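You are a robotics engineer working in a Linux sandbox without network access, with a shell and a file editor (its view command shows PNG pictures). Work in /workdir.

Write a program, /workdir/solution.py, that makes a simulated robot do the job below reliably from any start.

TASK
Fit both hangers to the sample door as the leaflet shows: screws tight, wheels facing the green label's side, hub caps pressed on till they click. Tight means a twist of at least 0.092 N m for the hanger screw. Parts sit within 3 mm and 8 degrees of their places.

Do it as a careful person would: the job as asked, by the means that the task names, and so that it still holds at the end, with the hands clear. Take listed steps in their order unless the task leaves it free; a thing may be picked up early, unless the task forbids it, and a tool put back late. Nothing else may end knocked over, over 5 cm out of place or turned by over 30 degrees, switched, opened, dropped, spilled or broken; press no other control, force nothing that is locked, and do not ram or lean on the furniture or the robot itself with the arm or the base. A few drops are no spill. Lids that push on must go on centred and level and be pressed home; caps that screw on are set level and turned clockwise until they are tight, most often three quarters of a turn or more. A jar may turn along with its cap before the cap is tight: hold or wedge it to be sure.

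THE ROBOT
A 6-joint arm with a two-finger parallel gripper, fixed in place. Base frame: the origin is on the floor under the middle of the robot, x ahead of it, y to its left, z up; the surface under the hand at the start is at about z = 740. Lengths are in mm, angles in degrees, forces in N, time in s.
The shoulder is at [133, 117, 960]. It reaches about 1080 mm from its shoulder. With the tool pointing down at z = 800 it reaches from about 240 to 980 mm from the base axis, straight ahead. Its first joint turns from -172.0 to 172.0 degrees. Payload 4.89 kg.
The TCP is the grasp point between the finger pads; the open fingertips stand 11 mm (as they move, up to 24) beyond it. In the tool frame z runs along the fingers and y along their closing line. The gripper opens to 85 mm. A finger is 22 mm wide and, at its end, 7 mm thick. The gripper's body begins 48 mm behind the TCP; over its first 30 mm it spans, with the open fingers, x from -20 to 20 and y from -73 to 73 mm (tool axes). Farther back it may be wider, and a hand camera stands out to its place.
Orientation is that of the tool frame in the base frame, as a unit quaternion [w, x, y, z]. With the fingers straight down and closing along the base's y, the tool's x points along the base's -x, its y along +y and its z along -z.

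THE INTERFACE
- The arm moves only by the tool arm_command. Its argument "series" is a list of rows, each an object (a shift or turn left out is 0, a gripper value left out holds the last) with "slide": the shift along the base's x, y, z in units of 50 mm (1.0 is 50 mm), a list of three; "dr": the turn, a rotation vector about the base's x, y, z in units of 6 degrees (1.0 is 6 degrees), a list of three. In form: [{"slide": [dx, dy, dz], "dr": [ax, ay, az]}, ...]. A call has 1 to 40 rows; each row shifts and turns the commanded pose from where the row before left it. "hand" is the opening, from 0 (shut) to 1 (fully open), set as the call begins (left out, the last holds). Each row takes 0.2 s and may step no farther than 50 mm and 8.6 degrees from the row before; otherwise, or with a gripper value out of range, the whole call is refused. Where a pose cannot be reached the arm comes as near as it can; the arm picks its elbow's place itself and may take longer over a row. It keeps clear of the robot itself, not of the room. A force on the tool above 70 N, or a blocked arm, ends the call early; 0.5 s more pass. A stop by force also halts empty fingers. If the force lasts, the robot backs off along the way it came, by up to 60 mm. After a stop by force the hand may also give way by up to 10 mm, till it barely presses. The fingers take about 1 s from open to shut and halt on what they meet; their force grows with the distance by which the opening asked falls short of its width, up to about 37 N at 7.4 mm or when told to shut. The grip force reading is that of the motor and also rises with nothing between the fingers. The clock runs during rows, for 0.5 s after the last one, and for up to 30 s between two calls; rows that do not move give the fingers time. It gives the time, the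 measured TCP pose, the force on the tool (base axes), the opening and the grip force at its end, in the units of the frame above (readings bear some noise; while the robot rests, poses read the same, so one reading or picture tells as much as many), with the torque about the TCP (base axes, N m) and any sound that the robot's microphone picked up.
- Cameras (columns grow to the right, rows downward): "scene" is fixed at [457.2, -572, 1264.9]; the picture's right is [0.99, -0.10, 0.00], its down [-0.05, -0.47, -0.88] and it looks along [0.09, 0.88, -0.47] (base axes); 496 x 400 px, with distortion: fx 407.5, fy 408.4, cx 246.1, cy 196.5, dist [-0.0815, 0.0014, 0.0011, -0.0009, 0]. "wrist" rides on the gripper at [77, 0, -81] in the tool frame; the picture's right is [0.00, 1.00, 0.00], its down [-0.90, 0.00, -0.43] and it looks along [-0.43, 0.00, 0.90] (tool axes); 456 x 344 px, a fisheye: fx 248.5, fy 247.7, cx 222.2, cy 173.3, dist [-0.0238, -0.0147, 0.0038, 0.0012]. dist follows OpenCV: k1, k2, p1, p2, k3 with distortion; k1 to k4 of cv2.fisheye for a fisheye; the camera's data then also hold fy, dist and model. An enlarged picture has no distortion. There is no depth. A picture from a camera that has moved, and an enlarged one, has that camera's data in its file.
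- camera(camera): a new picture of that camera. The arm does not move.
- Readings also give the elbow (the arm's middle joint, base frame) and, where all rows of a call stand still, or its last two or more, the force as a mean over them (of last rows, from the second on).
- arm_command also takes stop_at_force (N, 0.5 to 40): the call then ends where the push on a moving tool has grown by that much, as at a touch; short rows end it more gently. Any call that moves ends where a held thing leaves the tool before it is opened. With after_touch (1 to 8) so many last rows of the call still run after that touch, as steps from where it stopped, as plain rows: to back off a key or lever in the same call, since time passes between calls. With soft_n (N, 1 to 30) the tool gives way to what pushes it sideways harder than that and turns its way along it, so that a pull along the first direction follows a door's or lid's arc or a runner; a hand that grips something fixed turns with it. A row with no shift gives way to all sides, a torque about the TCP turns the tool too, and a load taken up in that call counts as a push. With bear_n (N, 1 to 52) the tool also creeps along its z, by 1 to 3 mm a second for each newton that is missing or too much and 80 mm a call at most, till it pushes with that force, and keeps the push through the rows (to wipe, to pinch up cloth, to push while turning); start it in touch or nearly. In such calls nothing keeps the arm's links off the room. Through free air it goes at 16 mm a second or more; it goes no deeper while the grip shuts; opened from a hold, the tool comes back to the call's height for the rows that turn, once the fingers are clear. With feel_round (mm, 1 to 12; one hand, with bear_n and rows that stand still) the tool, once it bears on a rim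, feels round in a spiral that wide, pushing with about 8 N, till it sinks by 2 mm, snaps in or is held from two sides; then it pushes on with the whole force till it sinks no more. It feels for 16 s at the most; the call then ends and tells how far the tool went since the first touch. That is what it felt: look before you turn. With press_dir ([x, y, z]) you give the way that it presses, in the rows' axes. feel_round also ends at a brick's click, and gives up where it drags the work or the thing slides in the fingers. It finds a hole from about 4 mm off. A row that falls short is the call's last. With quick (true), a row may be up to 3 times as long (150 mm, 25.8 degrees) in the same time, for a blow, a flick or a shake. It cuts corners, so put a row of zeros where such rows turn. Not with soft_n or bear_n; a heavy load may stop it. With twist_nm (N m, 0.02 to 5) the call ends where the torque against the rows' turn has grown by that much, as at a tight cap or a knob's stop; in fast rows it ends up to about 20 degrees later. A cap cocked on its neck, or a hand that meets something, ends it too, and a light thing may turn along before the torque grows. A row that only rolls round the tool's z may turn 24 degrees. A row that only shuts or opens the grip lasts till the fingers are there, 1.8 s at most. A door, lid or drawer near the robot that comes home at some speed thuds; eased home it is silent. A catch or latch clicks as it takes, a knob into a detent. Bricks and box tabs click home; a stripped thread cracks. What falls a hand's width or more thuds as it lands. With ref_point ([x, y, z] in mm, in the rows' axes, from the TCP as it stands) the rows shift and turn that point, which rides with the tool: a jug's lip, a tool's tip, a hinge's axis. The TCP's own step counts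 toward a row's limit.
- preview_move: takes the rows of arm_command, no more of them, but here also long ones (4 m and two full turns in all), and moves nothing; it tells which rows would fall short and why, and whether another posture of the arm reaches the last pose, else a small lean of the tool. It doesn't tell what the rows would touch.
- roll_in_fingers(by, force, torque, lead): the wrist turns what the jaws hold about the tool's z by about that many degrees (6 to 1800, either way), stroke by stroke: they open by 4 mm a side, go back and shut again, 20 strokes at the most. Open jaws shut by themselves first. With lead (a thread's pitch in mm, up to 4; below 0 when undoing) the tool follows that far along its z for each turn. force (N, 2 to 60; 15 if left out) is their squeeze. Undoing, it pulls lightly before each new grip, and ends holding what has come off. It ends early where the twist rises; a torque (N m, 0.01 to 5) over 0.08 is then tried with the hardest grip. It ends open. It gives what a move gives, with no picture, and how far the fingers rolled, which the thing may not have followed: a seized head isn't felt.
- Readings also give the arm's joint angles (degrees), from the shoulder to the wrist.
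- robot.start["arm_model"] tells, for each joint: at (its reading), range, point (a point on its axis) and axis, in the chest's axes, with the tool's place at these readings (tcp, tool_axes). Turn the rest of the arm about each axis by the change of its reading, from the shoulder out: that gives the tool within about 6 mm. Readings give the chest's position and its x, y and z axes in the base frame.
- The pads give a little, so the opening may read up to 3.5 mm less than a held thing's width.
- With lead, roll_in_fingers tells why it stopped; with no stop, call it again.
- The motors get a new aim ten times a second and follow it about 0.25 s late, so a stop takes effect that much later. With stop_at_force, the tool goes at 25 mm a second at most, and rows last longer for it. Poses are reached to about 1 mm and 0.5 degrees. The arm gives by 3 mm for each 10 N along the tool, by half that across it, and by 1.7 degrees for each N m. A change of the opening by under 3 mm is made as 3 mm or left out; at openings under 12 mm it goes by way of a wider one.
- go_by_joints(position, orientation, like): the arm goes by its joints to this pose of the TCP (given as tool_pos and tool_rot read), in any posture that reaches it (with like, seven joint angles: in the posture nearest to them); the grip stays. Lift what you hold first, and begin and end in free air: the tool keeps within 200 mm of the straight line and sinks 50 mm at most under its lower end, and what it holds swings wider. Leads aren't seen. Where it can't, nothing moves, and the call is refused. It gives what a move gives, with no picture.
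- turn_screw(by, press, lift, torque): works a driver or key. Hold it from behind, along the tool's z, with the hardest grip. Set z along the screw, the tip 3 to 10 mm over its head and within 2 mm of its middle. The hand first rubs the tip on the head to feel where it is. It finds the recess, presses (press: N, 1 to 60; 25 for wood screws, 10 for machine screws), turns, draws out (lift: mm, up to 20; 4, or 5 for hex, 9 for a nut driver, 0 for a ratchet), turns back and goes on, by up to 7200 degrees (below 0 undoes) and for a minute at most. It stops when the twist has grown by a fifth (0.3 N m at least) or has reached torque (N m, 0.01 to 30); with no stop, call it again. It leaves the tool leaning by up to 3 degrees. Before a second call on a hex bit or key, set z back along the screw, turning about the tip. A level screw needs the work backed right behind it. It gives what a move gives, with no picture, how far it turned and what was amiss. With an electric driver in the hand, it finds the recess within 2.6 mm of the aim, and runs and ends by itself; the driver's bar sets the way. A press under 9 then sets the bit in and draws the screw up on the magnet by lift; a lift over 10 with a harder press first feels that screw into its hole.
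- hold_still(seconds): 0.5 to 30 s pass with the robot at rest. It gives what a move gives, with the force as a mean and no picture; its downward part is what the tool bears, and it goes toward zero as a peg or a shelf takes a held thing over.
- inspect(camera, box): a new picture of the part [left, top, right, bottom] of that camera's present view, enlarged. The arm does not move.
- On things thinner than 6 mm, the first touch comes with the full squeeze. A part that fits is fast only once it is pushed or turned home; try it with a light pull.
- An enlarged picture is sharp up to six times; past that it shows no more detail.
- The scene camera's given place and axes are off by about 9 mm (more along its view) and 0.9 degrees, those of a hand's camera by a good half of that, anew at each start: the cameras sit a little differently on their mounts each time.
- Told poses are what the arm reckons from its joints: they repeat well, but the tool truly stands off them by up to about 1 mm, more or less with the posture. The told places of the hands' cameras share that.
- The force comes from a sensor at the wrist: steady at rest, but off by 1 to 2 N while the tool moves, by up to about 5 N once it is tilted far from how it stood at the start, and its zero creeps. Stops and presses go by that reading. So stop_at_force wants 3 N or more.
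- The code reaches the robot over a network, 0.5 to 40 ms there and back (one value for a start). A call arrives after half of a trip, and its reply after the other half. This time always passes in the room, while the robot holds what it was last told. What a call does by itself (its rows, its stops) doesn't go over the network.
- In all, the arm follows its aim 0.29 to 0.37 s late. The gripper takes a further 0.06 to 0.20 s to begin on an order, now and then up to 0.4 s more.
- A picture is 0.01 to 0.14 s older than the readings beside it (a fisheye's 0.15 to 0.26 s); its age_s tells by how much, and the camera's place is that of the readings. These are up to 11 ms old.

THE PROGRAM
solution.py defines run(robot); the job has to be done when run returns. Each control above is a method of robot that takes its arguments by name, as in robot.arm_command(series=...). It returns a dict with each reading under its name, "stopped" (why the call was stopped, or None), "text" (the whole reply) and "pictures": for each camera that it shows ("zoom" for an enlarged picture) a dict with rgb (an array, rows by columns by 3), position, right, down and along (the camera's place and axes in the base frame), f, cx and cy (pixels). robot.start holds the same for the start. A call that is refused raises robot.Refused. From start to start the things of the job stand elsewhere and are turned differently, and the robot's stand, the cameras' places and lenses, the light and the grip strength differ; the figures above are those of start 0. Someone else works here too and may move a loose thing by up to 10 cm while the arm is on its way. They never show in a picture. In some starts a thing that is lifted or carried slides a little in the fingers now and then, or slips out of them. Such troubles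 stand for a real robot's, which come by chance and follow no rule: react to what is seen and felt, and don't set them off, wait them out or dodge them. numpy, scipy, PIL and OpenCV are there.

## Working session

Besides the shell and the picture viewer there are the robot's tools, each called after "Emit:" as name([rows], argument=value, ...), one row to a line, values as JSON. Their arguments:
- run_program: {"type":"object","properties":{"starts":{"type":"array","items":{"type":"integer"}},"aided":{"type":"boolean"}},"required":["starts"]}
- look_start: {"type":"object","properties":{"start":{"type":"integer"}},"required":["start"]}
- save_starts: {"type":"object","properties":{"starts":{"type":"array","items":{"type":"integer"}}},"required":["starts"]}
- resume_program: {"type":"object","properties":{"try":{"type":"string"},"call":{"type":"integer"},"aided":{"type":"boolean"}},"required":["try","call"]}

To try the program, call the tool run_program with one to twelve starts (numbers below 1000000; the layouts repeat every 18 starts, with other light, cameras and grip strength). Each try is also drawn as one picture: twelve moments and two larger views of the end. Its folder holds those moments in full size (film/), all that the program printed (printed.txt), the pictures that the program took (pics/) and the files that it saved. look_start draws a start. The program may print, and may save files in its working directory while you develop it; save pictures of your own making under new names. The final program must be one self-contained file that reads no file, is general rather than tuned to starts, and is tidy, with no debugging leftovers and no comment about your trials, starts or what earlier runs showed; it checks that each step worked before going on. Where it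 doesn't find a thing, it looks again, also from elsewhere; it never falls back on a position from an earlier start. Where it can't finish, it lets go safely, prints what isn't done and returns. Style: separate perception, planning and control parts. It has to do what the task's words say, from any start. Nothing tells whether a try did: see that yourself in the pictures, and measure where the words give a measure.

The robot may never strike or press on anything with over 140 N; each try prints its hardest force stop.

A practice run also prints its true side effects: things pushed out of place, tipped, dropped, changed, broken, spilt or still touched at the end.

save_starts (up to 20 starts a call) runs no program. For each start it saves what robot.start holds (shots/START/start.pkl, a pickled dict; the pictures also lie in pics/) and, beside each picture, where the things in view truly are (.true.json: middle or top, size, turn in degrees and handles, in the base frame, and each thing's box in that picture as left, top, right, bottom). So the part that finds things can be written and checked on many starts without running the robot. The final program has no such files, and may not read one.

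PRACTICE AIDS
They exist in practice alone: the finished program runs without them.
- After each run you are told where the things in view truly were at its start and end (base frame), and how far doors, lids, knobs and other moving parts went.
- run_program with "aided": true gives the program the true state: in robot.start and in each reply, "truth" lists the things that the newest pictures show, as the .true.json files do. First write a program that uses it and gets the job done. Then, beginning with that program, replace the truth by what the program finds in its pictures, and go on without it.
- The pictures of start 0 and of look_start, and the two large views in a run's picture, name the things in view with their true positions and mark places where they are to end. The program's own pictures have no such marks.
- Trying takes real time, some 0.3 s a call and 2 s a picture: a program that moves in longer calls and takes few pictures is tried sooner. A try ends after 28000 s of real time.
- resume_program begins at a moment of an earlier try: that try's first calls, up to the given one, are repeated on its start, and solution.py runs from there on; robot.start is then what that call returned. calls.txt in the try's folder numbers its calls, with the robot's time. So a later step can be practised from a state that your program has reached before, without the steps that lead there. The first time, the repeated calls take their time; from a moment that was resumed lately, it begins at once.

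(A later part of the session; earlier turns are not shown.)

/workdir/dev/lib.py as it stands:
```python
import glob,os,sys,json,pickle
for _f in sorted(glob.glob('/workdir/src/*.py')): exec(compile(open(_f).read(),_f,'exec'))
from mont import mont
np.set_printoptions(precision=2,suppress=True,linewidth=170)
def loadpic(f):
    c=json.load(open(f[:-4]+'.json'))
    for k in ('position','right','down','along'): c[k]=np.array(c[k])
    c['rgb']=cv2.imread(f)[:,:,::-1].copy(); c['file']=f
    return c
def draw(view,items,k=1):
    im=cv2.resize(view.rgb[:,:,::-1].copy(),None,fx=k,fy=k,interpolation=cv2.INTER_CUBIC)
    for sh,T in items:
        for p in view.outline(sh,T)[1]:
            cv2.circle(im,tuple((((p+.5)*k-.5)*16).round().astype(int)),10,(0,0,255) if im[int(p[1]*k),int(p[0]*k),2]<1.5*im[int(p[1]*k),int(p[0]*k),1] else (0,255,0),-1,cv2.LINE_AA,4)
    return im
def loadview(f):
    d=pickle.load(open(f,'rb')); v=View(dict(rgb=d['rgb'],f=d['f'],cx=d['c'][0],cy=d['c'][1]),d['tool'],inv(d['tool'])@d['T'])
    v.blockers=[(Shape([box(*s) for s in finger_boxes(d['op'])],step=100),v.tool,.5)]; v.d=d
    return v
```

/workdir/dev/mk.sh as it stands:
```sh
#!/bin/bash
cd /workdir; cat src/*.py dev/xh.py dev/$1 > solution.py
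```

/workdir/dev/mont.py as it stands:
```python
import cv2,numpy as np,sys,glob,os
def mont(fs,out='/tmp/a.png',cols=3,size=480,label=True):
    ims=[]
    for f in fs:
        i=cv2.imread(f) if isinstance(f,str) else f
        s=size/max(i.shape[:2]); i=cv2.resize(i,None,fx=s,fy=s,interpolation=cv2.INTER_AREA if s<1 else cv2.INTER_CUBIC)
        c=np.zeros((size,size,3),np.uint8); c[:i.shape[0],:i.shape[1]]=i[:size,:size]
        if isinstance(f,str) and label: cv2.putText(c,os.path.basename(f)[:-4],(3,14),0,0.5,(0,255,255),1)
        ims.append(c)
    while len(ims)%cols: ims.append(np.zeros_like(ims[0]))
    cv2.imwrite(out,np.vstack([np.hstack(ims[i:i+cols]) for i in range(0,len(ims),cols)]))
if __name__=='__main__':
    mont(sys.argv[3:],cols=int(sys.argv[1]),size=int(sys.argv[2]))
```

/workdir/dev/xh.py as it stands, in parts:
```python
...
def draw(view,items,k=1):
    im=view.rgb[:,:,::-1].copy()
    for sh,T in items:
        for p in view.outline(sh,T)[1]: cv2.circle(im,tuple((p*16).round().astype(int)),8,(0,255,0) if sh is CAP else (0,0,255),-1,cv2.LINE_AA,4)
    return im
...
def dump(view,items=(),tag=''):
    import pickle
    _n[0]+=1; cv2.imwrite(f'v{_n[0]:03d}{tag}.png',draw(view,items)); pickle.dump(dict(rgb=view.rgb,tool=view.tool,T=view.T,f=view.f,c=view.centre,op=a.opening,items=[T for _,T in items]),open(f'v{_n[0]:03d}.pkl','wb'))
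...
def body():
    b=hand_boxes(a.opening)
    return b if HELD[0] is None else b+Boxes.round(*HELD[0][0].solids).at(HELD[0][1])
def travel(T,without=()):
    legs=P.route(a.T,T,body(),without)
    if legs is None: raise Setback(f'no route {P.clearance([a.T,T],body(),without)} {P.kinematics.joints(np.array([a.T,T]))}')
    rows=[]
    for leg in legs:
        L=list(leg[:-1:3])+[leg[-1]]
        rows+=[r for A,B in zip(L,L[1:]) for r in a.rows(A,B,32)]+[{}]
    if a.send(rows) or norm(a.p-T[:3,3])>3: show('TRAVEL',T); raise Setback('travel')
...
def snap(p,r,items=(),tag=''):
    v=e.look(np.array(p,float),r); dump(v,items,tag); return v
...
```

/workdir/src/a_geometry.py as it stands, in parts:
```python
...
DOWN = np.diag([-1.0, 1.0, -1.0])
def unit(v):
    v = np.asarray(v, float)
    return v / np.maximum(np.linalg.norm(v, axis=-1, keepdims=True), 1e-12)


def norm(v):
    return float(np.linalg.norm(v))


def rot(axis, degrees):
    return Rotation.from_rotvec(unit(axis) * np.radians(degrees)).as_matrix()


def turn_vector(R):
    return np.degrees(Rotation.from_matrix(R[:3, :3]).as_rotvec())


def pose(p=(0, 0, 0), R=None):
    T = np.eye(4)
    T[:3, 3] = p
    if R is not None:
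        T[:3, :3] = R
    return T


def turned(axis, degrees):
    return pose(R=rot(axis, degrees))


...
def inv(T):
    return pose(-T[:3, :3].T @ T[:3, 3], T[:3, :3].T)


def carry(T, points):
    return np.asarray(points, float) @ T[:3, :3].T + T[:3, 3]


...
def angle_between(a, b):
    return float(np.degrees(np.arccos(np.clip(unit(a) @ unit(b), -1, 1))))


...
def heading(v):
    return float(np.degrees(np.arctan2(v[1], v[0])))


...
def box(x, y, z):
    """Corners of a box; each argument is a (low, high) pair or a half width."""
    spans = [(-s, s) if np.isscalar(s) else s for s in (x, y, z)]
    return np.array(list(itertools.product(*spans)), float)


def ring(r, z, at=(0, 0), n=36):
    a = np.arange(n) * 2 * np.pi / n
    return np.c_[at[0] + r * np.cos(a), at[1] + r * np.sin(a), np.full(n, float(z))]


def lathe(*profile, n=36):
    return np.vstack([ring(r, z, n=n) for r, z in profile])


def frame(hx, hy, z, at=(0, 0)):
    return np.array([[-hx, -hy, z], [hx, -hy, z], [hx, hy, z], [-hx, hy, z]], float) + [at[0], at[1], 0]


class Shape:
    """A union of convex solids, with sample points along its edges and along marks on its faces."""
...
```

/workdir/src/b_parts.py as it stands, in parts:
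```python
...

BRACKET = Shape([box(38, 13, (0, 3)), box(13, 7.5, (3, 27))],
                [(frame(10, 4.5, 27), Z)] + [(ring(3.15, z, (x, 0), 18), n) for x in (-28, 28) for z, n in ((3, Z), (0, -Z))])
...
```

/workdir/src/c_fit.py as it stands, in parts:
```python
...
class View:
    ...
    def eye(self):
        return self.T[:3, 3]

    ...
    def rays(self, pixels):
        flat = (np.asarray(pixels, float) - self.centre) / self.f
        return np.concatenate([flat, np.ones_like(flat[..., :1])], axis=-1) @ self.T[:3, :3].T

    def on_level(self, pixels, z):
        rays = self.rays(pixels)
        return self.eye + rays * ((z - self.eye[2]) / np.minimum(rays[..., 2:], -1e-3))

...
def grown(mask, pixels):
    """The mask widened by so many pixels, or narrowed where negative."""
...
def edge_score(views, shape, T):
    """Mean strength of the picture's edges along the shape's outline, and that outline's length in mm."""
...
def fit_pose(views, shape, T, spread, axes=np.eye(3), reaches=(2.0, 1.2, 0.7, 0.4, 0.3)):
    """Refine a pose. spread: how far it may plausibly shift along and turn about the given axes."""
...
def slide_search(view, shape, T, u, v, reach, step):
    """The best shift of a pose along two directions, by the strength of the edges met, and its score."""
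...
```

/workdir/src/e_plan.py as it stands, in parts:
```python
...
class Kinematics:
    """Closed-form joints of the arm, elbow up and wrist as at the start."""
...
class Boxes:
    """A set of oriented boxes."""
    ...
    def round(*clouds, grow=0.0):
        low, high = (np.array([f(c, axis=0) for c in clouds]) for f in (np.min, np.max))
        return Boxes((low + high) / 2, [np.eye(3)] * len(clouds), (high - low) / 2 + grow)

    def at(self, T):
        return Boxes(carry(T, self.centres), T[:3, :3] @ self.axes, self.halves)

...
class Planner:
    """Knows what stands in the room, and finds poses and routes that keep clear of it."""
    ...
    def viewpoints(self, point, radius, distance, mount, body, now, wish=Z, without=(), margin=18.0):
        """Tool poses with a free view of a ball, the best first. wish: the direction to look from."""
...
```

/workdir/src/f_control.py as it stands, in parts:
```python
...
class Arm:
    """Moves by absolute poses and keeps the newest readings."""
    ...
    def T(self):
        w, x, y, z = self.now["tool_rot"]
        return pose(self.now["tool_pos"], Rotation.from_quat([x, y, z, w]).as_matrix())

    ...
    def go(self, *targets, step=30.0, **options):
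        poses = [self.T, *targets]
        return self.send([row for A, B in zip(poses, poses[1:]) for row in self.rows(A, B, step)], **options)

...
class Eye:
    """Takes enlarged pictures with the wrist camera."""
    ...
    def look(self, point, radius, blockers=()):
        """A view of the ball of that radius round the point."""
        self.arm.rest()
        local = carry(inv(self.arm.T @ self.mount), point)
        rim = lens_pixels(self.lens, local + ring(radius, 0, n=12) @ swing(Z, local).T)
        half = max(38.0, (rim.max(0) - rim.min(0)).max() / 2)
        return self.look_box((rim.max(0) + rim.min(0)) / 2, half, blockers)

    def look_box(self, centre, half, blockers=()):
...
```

Emit:
run_program(starts=[2])

```text
start 2: the program crashed; ended at 37 s after 28 calls; force stops 0; side effects: none; picture: runs/033_start2/film.png
truly, at the start (base frame, mm): hanger bracket middle [555.0, 429.0, 753.0], turned 4.0 degrees; axle post middle [670.0, 418.0, 755.0], turned 43.0 degrees; nylon wheel middle [405.0, -31.0, 745.0], turned 131.0 degrees; hanger bracket middle [620.0, 513.0, 753.0], turned -60.0 degrees; axle post middle [509.0, 154.0, 755.0], turned 47.0 degrees; hanger screw middle [384.0, 55.0, 743.0], turned 45.0 degrees; hanger screw middle [409.0, 87.0, 743.0], turned 139.0 degrees; hub cap middle [513.0, 31.0, 745.0], turned -68.0 degrees; hanger screw middle [449.0, 111.0, 744.0], turned -75.0 degrees; hub cap middle [376.0, 253.0, 745.0], turned -39.0 degrees; electric cross screwdriver middle [749.0, -76.0, 899.0], turned -105.0 degrees; screw block middle [520.0, -60.0, 750.0], turned -90.0 degrees; way bar (green end pushed in: it drives in; red: o middle [744.0, -74.0, 848.0], slid to 5.0 (shut -5.0, open 5.0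); rubber door stop middle [535.0, -260.0, 750.0], turned -90.0 degrees; tool block middle [750.0, -76.0, 775.0], turned -105.0 degrees; pull handle middle [660.0, -260.0, 750.0], turned -2.0 degrees
truly, at the end (base frame, mm): hanger bracket middle [555.0, 429.0, 753.0], turned 4.0 degrees; axle post middle [670.0, 418.0, 755.0], turned 43.0 degrees; nylon wheel middle [405.0, -31.0, 745.0], turned 131.0 degrees; hanger bracket middle [620.0, 513.0, 753.0], turned -60.0 degrees; axle post middle [509.0, 154.0, 755.0], turned 47.0 degrees; nylon wheel middle [626.0, 236.0, 745.0], turned -80.0 degrees; hanger screw middle [384.0, 55.0, 743.0], turned 45.0 degrees; hanger screw middle [409.0, 87.0, 743.0], turned 139.0 degrees; hub cap middle [513.0, 31.0, 745.0], turned -68.0 degrees; hanger screw middle [449.0, 111.0, 744.0], turned -75.0 degrees; hanger screw middle [669.0, 181.0, 743.0], turned -119.0 degrees; hub cap middle [376.0, 253.0, 745.0], turned -39.0 degrees; hanger leaflet middle [864.0, 293.0, 873.0], turned -76.0 degrees; electric cross screwdriver middle [749.0, -76.0, 899.0], turned -105.0 degrees
truly, parts that move: way bar (green end pushed in: it drives in; red: o slides from -5 (shut) to 5 (open) mm: 5 at the start, 5 to 5 on the way, 5 at the end; fittings box lid flap turns from 90 (shut) to 0 (open) degrees: 0 at the start, 0 to 0 on the way, 0 at the end; electric cross screwdriver shaft turns from 0 (shut) to 360 (open) degrees: -0 at the start, -0 to -0 on the way, -0 at the end
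Traceback (most recent call last):
  File "solution.py", line 887, in run
    T=next(P.viewpoints(c,1,d,e.mount,body(),a.T,np.array(w,float),('door','leaflet','driver'))); travel(T); snap(c,r)
StopIteration
```

```bash
cd /workdir; python3 dev/mont.py 3 640 runs/033_start2/v*.png; python3 -c "
import sys; sys.path.insert(0,'dev')
from lib import *
for f in sorted(glob.glob('runs/033_start2/v*.pkl')): v=loadview(f); print(v.size,v.f,v.eye)"
```

```text
[456 456] 199.2 [ 298.34  107.81 1149.87]
[456 456] 199.2 [ 287.69 -133.69 1150.51]
[456 456] 818.3 [374.74 209.78 965.21]
[456 456] 1095.0 [366.9  334.65 865.73]
[456 456] 1095.0 [510.58 335.28 967.1 ]
[456 456] 1095.0 [659.95 412.67 953.  ]
[456 456] 790.6 [584.01 564.76 928.38]
[456 456] 412.0 [ 439.9   210.38 1265.56]
[456 456] 329.4 [ 864.52  211.16 1341.09]
```

View /tmp/a.png

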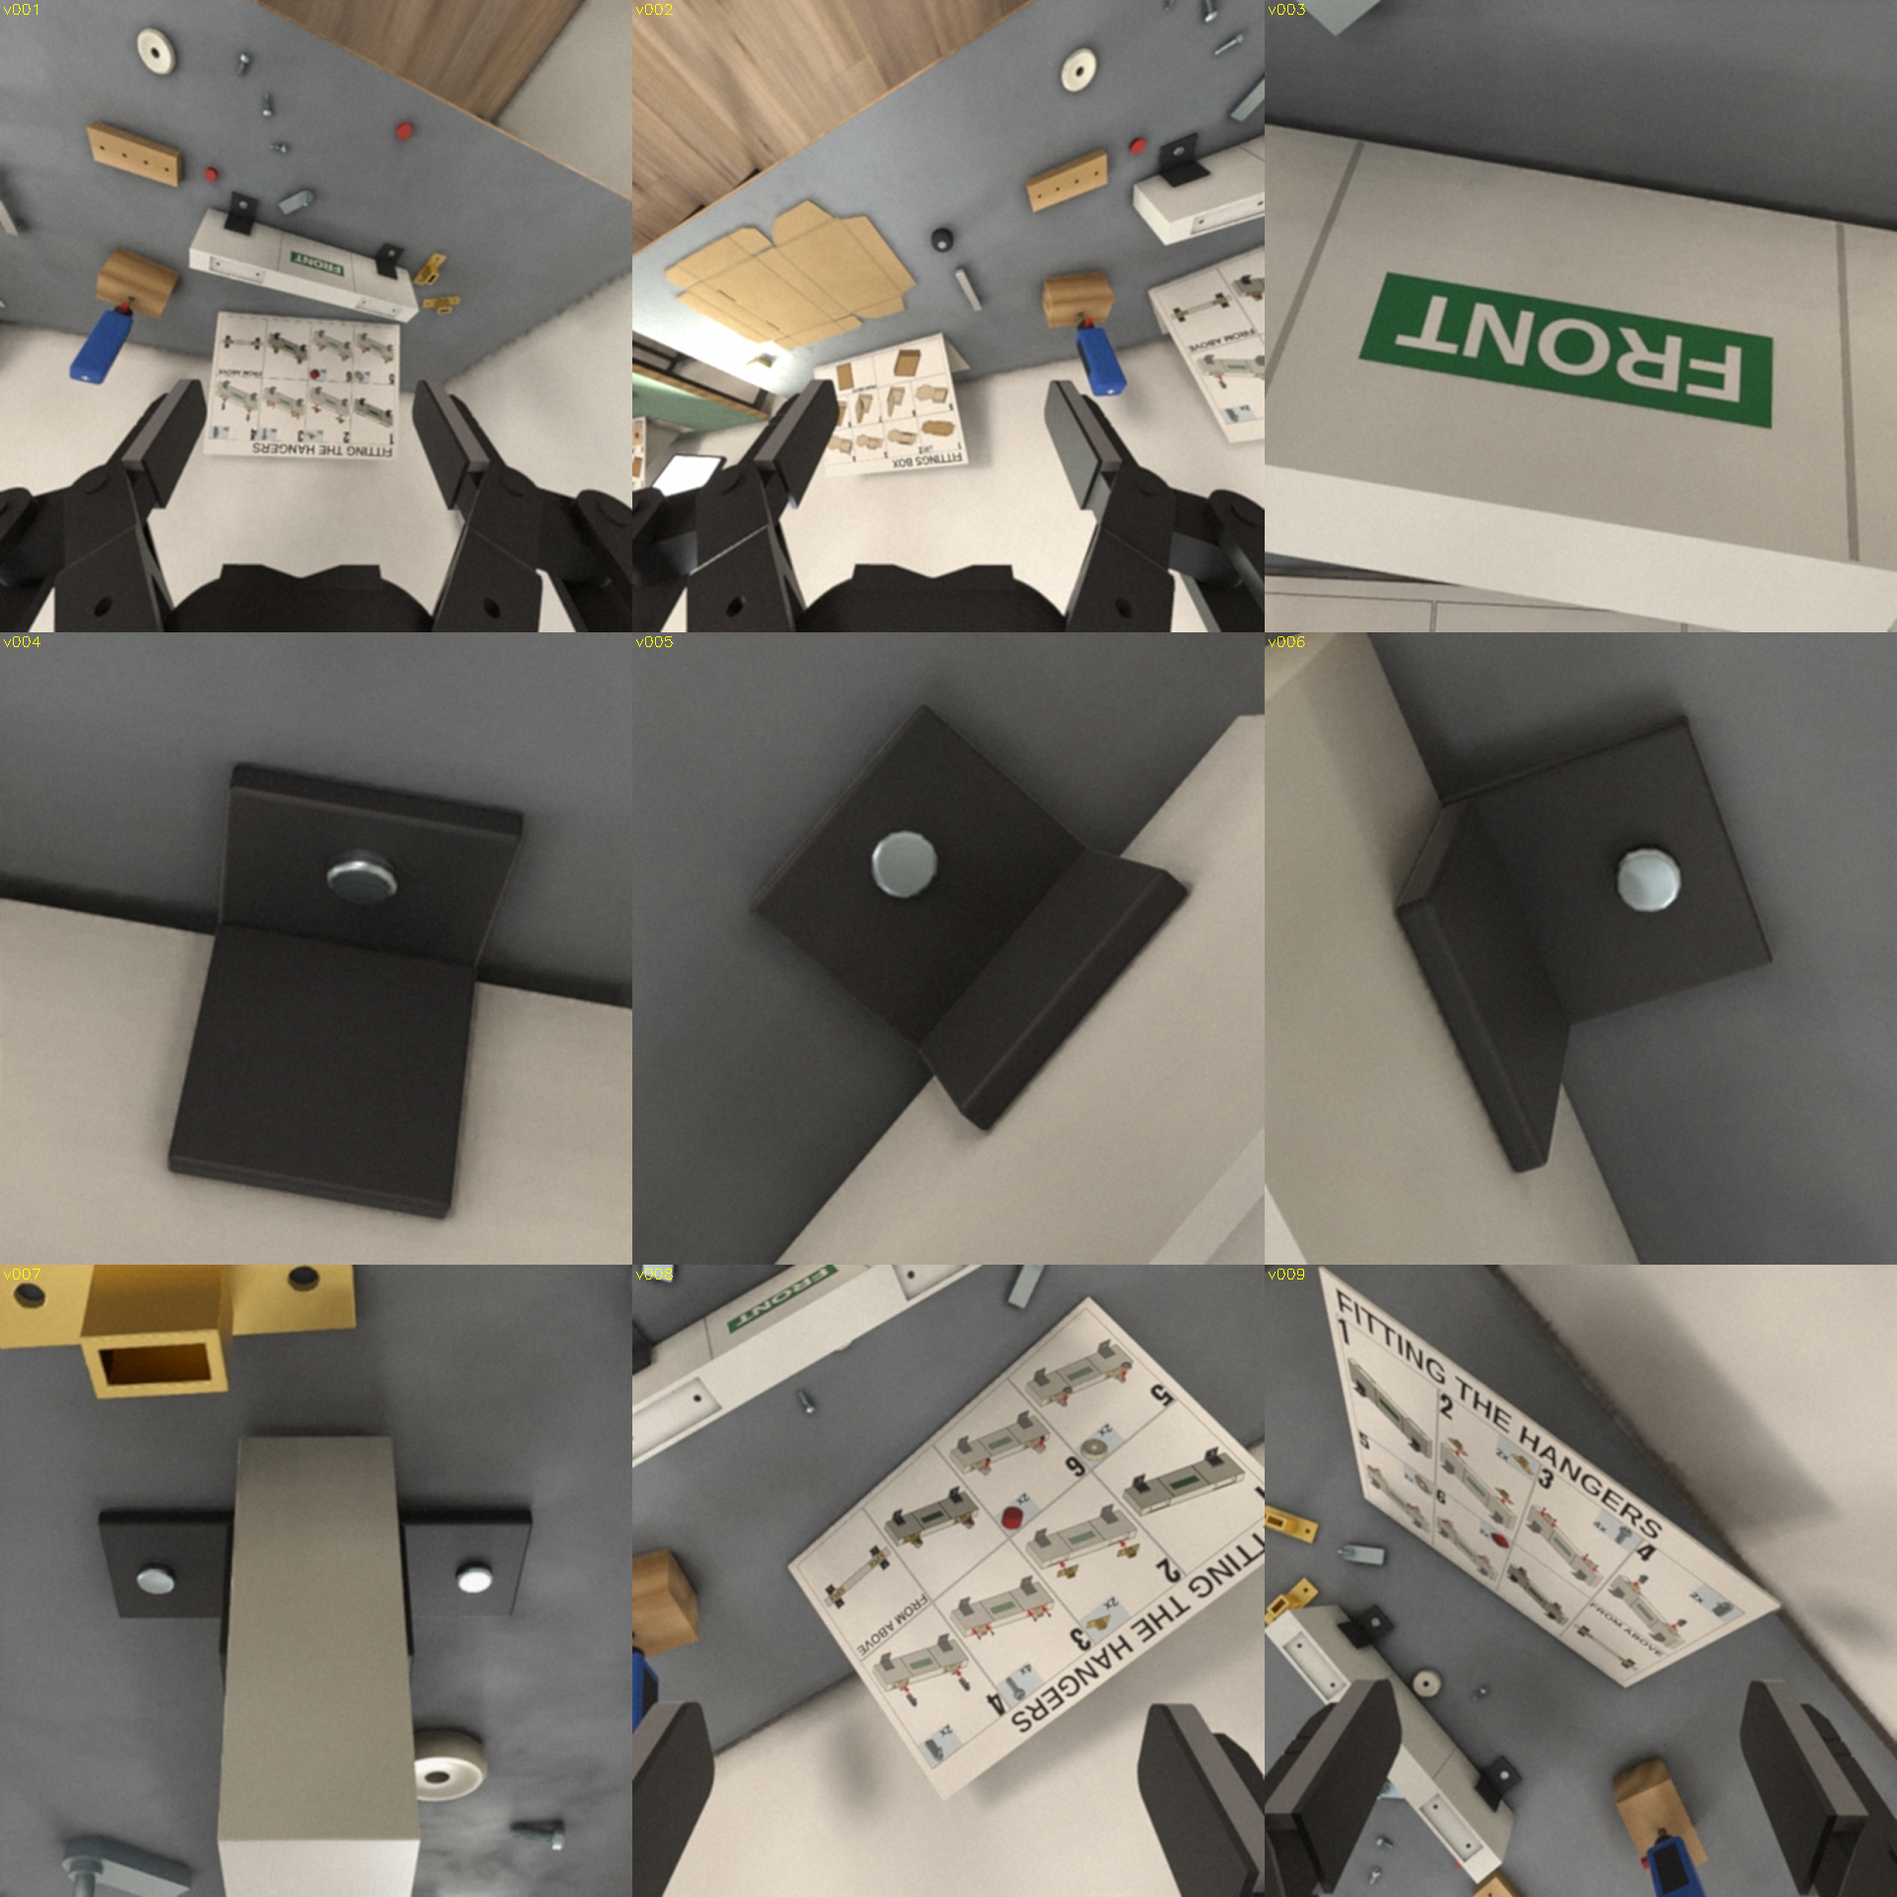

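```bash
cd /workdir; cat > /tmp/t.py <<'E'
import sys; sys.path.insert(0,'/workdir/dev')
from lib import *
DOOR=pose([584.88,209.75,841.72],rot(Z,90.03)); V=[None]+[loadview(f) for f in sorted(glob.glob('/workdir/runs/033_start2/v*.pkl'))]
def ray(i,px):
    p=(np.array(px,float)-[((i-1)%3)*640,((i-1)//3)*640]+.5)*456/640-.5; return carry(inv(DOOR),V[i].eye),DOOR[:3,:3].T@V[i].rays(p)
def hit(i,px,ax,val):
    o,d=ray(i,px); return o+d*(val-o[ax])/d[ax]
def tri(*obs):
    A=0;b=0
    for i,px in obs:
        o,d=ray(i,px); d=unit(d); M=np.eye(3)-np.outer(d,d); A=A+M; b=b+M@o
    return np.linalg.solve(A,b)
print('label',[hit(3,p,1,17.5) for p in ((1405,276),(1795,341),(1793,433),(1376,362))])
print('grooves',[hit(3,p,1,17.5) for p in ((1377,145),(1862,228),(1877,566))])
print('bottom',[hit(3,p,1,17.5) for p in ((1280,126),(1919,234))])
print('foot',tri((4,(236,797)),(5,(934,714))),tri((4,(529,843)),(5,(762,918))),tri((4,(172,1178)),(5,(1180,882))),tri((4,(453,1222)),(5,(975,1124))),tri((4,(367,892)),(5,(915,874))))
print('ends',hit(7,(244,1455),0,180),hit(7,(397,1455),0,180),hit(7,(101,1529),2,-102),hit(7,(538,1529),2,-102))
a,b=hit(8,(1101,1313),2,-101.7),hit(8,(798,1585),2,-101.7); c=tri((8,(957,1820)),(9,(1803,1624)));print(a,b,norm(a-b),heading(a-b),c,norm(c-b),angle_between(c-b,Z),tri((8,(1101,1313)),(9,(1382,1516))),tri((8,(798,1585)),(9,(1646,1706))))
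print('2nd',hit(2,(955,338),2,-101.7),hit(2,(826,372),2,-101.7),hit(2,(980,374),2,-101.7),hit(2,(980,468),2,163))
E
python3 /tmp/t.py
```

```text
label [array([-44.9 ,  17.5 , -52.46]), array([ 44.97,  17.5 , -53.01]), array([ 44.86,  17.5 , -26.81]), array([-44.92,  17.5 , -26.69])]
grooves [array([-62.28,  17.5 , -94.85]), array([ 61.57,  17.5 , -94.9 ]), array([61.92, 17.5 ,  2.13])]
bottom [array([-87.32,  17.5 , -95.74]), array([ 76.22,  17.5 , -96.31])]
foot [129.82  58.88 -89.34] [129.97  59.33 -90.14] [129.77  27.54 -49.71] [129.79  27.58 -50.99] [130.03  42.12 -94.45]
ends [180.    16.83 -96.24] [180.   -17.77 -96.04] [ 149.22   54.54 -102.  ] [ 148.49  -55.29 -102.  ]
[ 263.96 -137.54 -101.7 ] [-145.25 -239.22 -101.7 ] 421.64525120526014 13.954500246050875 [-107.44 -383.31  160.86] 301.87503687021604 29.570144728664303 [ 262.55 -135.6   -97.98] [-144.48 -238.3  -100.52]
2nd [-587.92 -193.5  -101.7 ] [-999.28 -183.58 -101.7 ] [-598.28 -382.54 -101.7 ] [-585.1  -319.25  163.  ]
```

```bash
cd /workdir; python3 - <<'E'
p='src/b_parts.py'; s=open(p).read()
s=s.replace('''BRACKET = Shape(''','''TABLE = 740.0

# The door has its origin midway between the floors of its recesses, x along it and y toward the label's side.
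DOOR_HEIGHT = 101.8
RECESSES, HOLES = (115.0, -115.0), (28.0, -28.0)
LABEL = np.array([[x, 17.5, z] for x, z in ((-45, -52.8), (45, -52.8), (45, -26.8), (-45, -26.8))])
DOOR = Shape([box(180, 17.5, (-96, 3))],
             [(LABEL, Y)] + [(frame(38.5, 13.5, 3, (x, 0)), Z) for x in RECESSES]
             + [(ring(2.6, 0, (x + dx, 0), 18), Z) for x in RECESSES for dx in HOLES], step=1.5)
DOOR_FEET = Shape([box(x, y, (-DOOR_HEIGHT, z)) for x in ((110, 150), (-150, -110)) for y, z in ((55, -97.5), (22, -56))]
                  + [lathe((5, -98), (5, -94), n=8) + [x, y, 0] for x in (-130, 130) for y in (-42, 42)], step=4)

# A leaflet has its origin at the middle of its foot and leans back, away from y.
LEAFLET_LEAN = pose([0, 0, 1], rot(X, 29.6))
LEAFLET = Shape([carry(LEAFLET_LEAN, box(210, (-1.5, 0), (0, 301)))], step=6)

BRACKET = Shape(''',1)
open(p,'w').write(s)
E
sed -i 's/\bDOOR\b/DOORT/g' dev/xh.py dev/x14.py
cat > src/d_scene.py <<'E'


# =====================================================================================
# Perception: finding the things
# =====================================================================================

def tints(view):
    """Log colour channels, balanced so that the picture's greys come out equal."""
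    level = np.log(cv2.GaussianBlur(view.rgb, (0, 0), 0.8).astype(np.float32) + 12)
    tint = level - level.mean(2, keepdims=True)
    flat = tint[::4, ::4].reshape(-1, 3)
    cast = np.zeros(3)
    for _ in range(3):
        off = np.linalg.norm(flat - cast, axis=1)
        cast = np.median(flat[off <= np.median(off)], axis=0)
    return np.moveaxis(level - cast.astype(np.float32), 2, 0)


def patches(mask, join, least):
    """The pixels (column, row) of each connected patch of a mask, the largest first."""
    count, labels = cv2.connectedComponents(grown(mask, join).astype(np.uint8))
    found = [np.argwhere((labels == i) & mask)[:, ::-1].astype(float) for i in range(1, count)]
    return sorted((pixels for pixels in found if len(pixels) >= least), key=len, reverse=True)


def find_door(view, table):
    """The door's pose from its green label, or None."""
    red, green, blue = tints(view)
    for pixels in patches((green - red > 0.3) & (green - blue > 0.12), 2, 25)[:3]:
        spots = view.on_level(pixels, table + DOOR_HEIGHT + LABEL[:, 2].mean())[:, :2]
        middle = spots.mean(0)
        along = np.linalg.svd(spots - middle, full_matrices=False)[2][0]
        if not 60 < np.ptp(spots @ along) < 140:
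            continue
        yaw = heading(along) + 180 * (rot(Z, heading(along))[:2, 1] @ (view.eye[:2] - middle) < 0)
        guesses = [pose([*middle, table + DOOR_HEIGHT], rot(Z, yaw + turn)) @ pose([0, -17.5, 0]) for turn in range(-16, 17, 2)]
        T = max((slide_search(view, DOOR, T, X, Y, 15, 2.5) for T in guesses), key=lambda found: found[1])[0]
        T = fit_pose([view], DOOR, T, (10, 10, 5, 0, 0, 3), reaches=(8, 5, 3, 2))
        if edge_score([view], DOOR, T)[0] > 0.33:
            return T
    return None
E
cat > /tmp/t.py <<'E'
import sys; sys.path.insert(0,'/workdir/dev')
from lib import *
D=pose([584.88,209.75,841.72],rot(Z,90.03)); V=[None]+[loadview(f) for f in sorted(glob.glob('/workdir/runs/033_start2/v*.pkl'))]
for v in V[1:4]:
    T=find_door(v,740); print(T is not None and (T[:3,3],turn_vector(T),edge_score([v],DOOR,T)))
L=D@pose([59.4,-188.4,-101.8],rot(Z,13.95))
mont([draw(v,[(DOOR,D),(DOOR_FEET,D),(LEAFLET,L)]) for v in V[4:]],cols=3,size=600)
E
python3 /tmp/t.py
```

```text
False
False
(array([583.73, 209.51, 842.83]), array([ 0.  ,  0.  , 90.14]), (np.float64(0.880232148544679), np.float64(640.6164769939378)))
```

View /tmp/a.png

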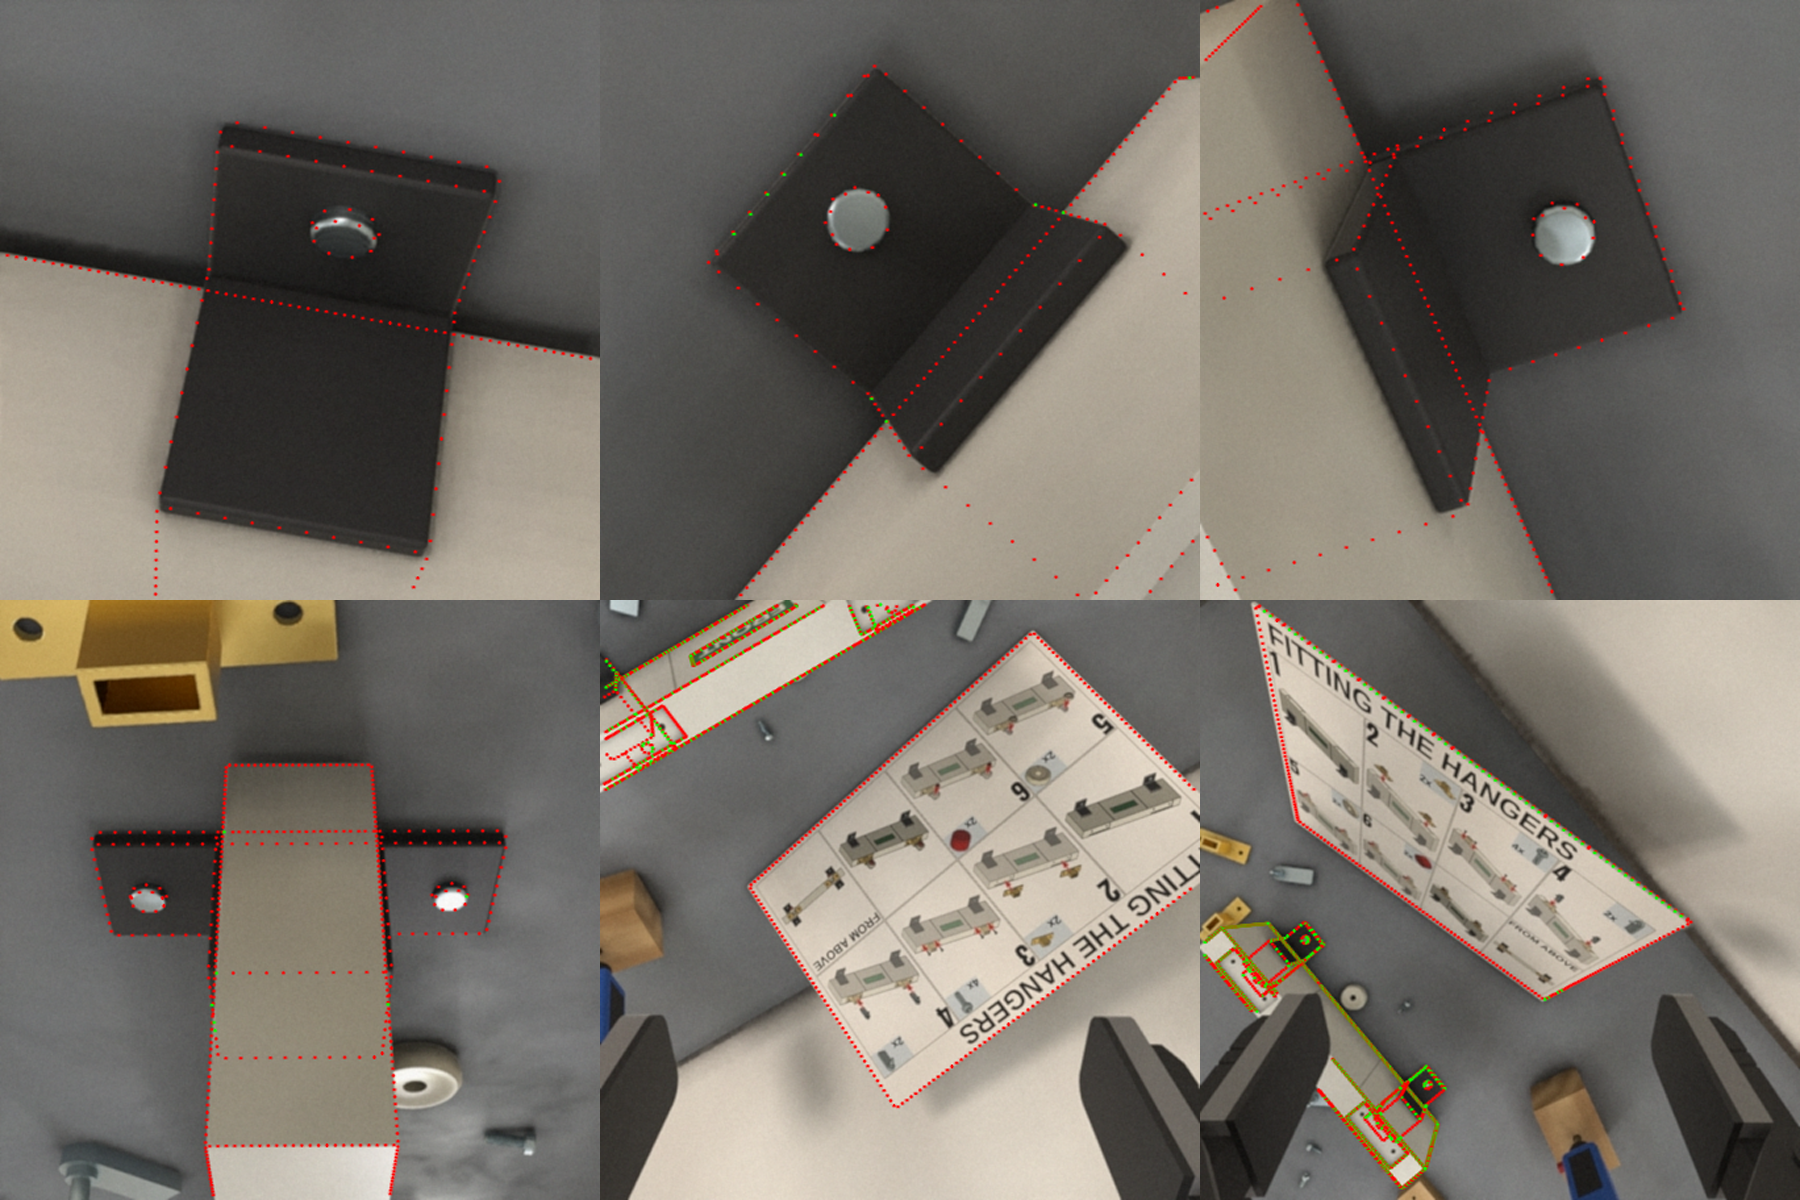

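```bash
cd /workdir; python3 - <<'E'
p='src/d_scene.py'; s=open(p).read()
s=s[:s.index('def find_door')]+'''def green_labels(view, table):
    """Rough door poses for the green patches that could be its label."""
    red, green, blue = tints(view)
    for pixels in patches((green - red > 0.2) & (green - blue > 0.08), 2, 15)[:6]:
        spots = view.on_level(pixels, table + DOOR_HEIGHT + LABEL[:, 2].mean())[:, :2]
        middle = spots.mean(0)
        along = np.linalg.svd(spots - middle, full_matrices=False)[2][0]
        if 55 < np.ptp(spots @ along) < 150 and norm(middle) < 1200:
            yaw = heading(along) + 180 * (rot(Z, heading(along))[:2, 1] @ (view.eye[:2] - middle) < 0)
            yield pose([*middle, table + DOOR_HEIGHT], rot(Z, yaw)) @ pose([0, -17.5, 0])


def find_door(view, table):
    """The door's pose, or None."""
    for guess in green_labels(view, table):
        tries = [slide_search(view, DOOR, guess @ turned(Z, turn), X, Y, 15, 2.5) for turn in np.arange(-15, 16, 1.5)]
        T = fit_pose([view], DOOR, max(tries, key=lambda found: found[1])[0], (10, 10, 5, 0, 0, 3), reaches=(8, 5, 3, 2))
        if edge_score([view], DOOR, T)[0] > 0.4:
            return T
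    return None
'''
open(p,'w').write(s)
E
cat > dev/x15.py <<'E'
def run(robot):
    global a,e,P
    a=Arm(robot); e=Eye(a,robot.start); P=Planner(Kinematics(robot.start),TZ)
    P.things['unknown']=Boxes.round(box((330,1500),1500,(TZ,TZ+275)))
    a.go(pose([*a.p[:2],max(a.p[2],1110)],a.T[:3,:3])); D=None
    for az in (15,-25,55):
        travel(turned(Z,az)@pose([420,0,1110],rot(Y,-25)@DOWN)); v=e.look_box(np.array([222,140]),150); dump(v,tag='w')
        for g in green_labels(v,TZ):
            z=e.look(carry(g,[0,0,-40]),230); D=find_door(z,TZ); dump(z,[(DOOR,g if D is None else D)],'d')
            if D is not None: break
        if D is not None: break
    print(az,D[:3,3],heading(D[:3,0]),edge_score([z],DOOR,D)); np.save('door.npy',D)
    P.things['walls']=Boxes.round(box(2000,(-900,-430),2000),box((540,900),2000,2000)).at(D)
    for x in (200,-150,-550):
        c=carry(D,[x,-180,-100])
        T=next(P.viewpoints(c,1,620,e.mount,body(),a.T,D[:3,:3]@[0,.5,1],('unknown',))); travel(T); snap(c,420,tag='o')
E
dev/mk.sh x15.py
```

```text
(no output)
```

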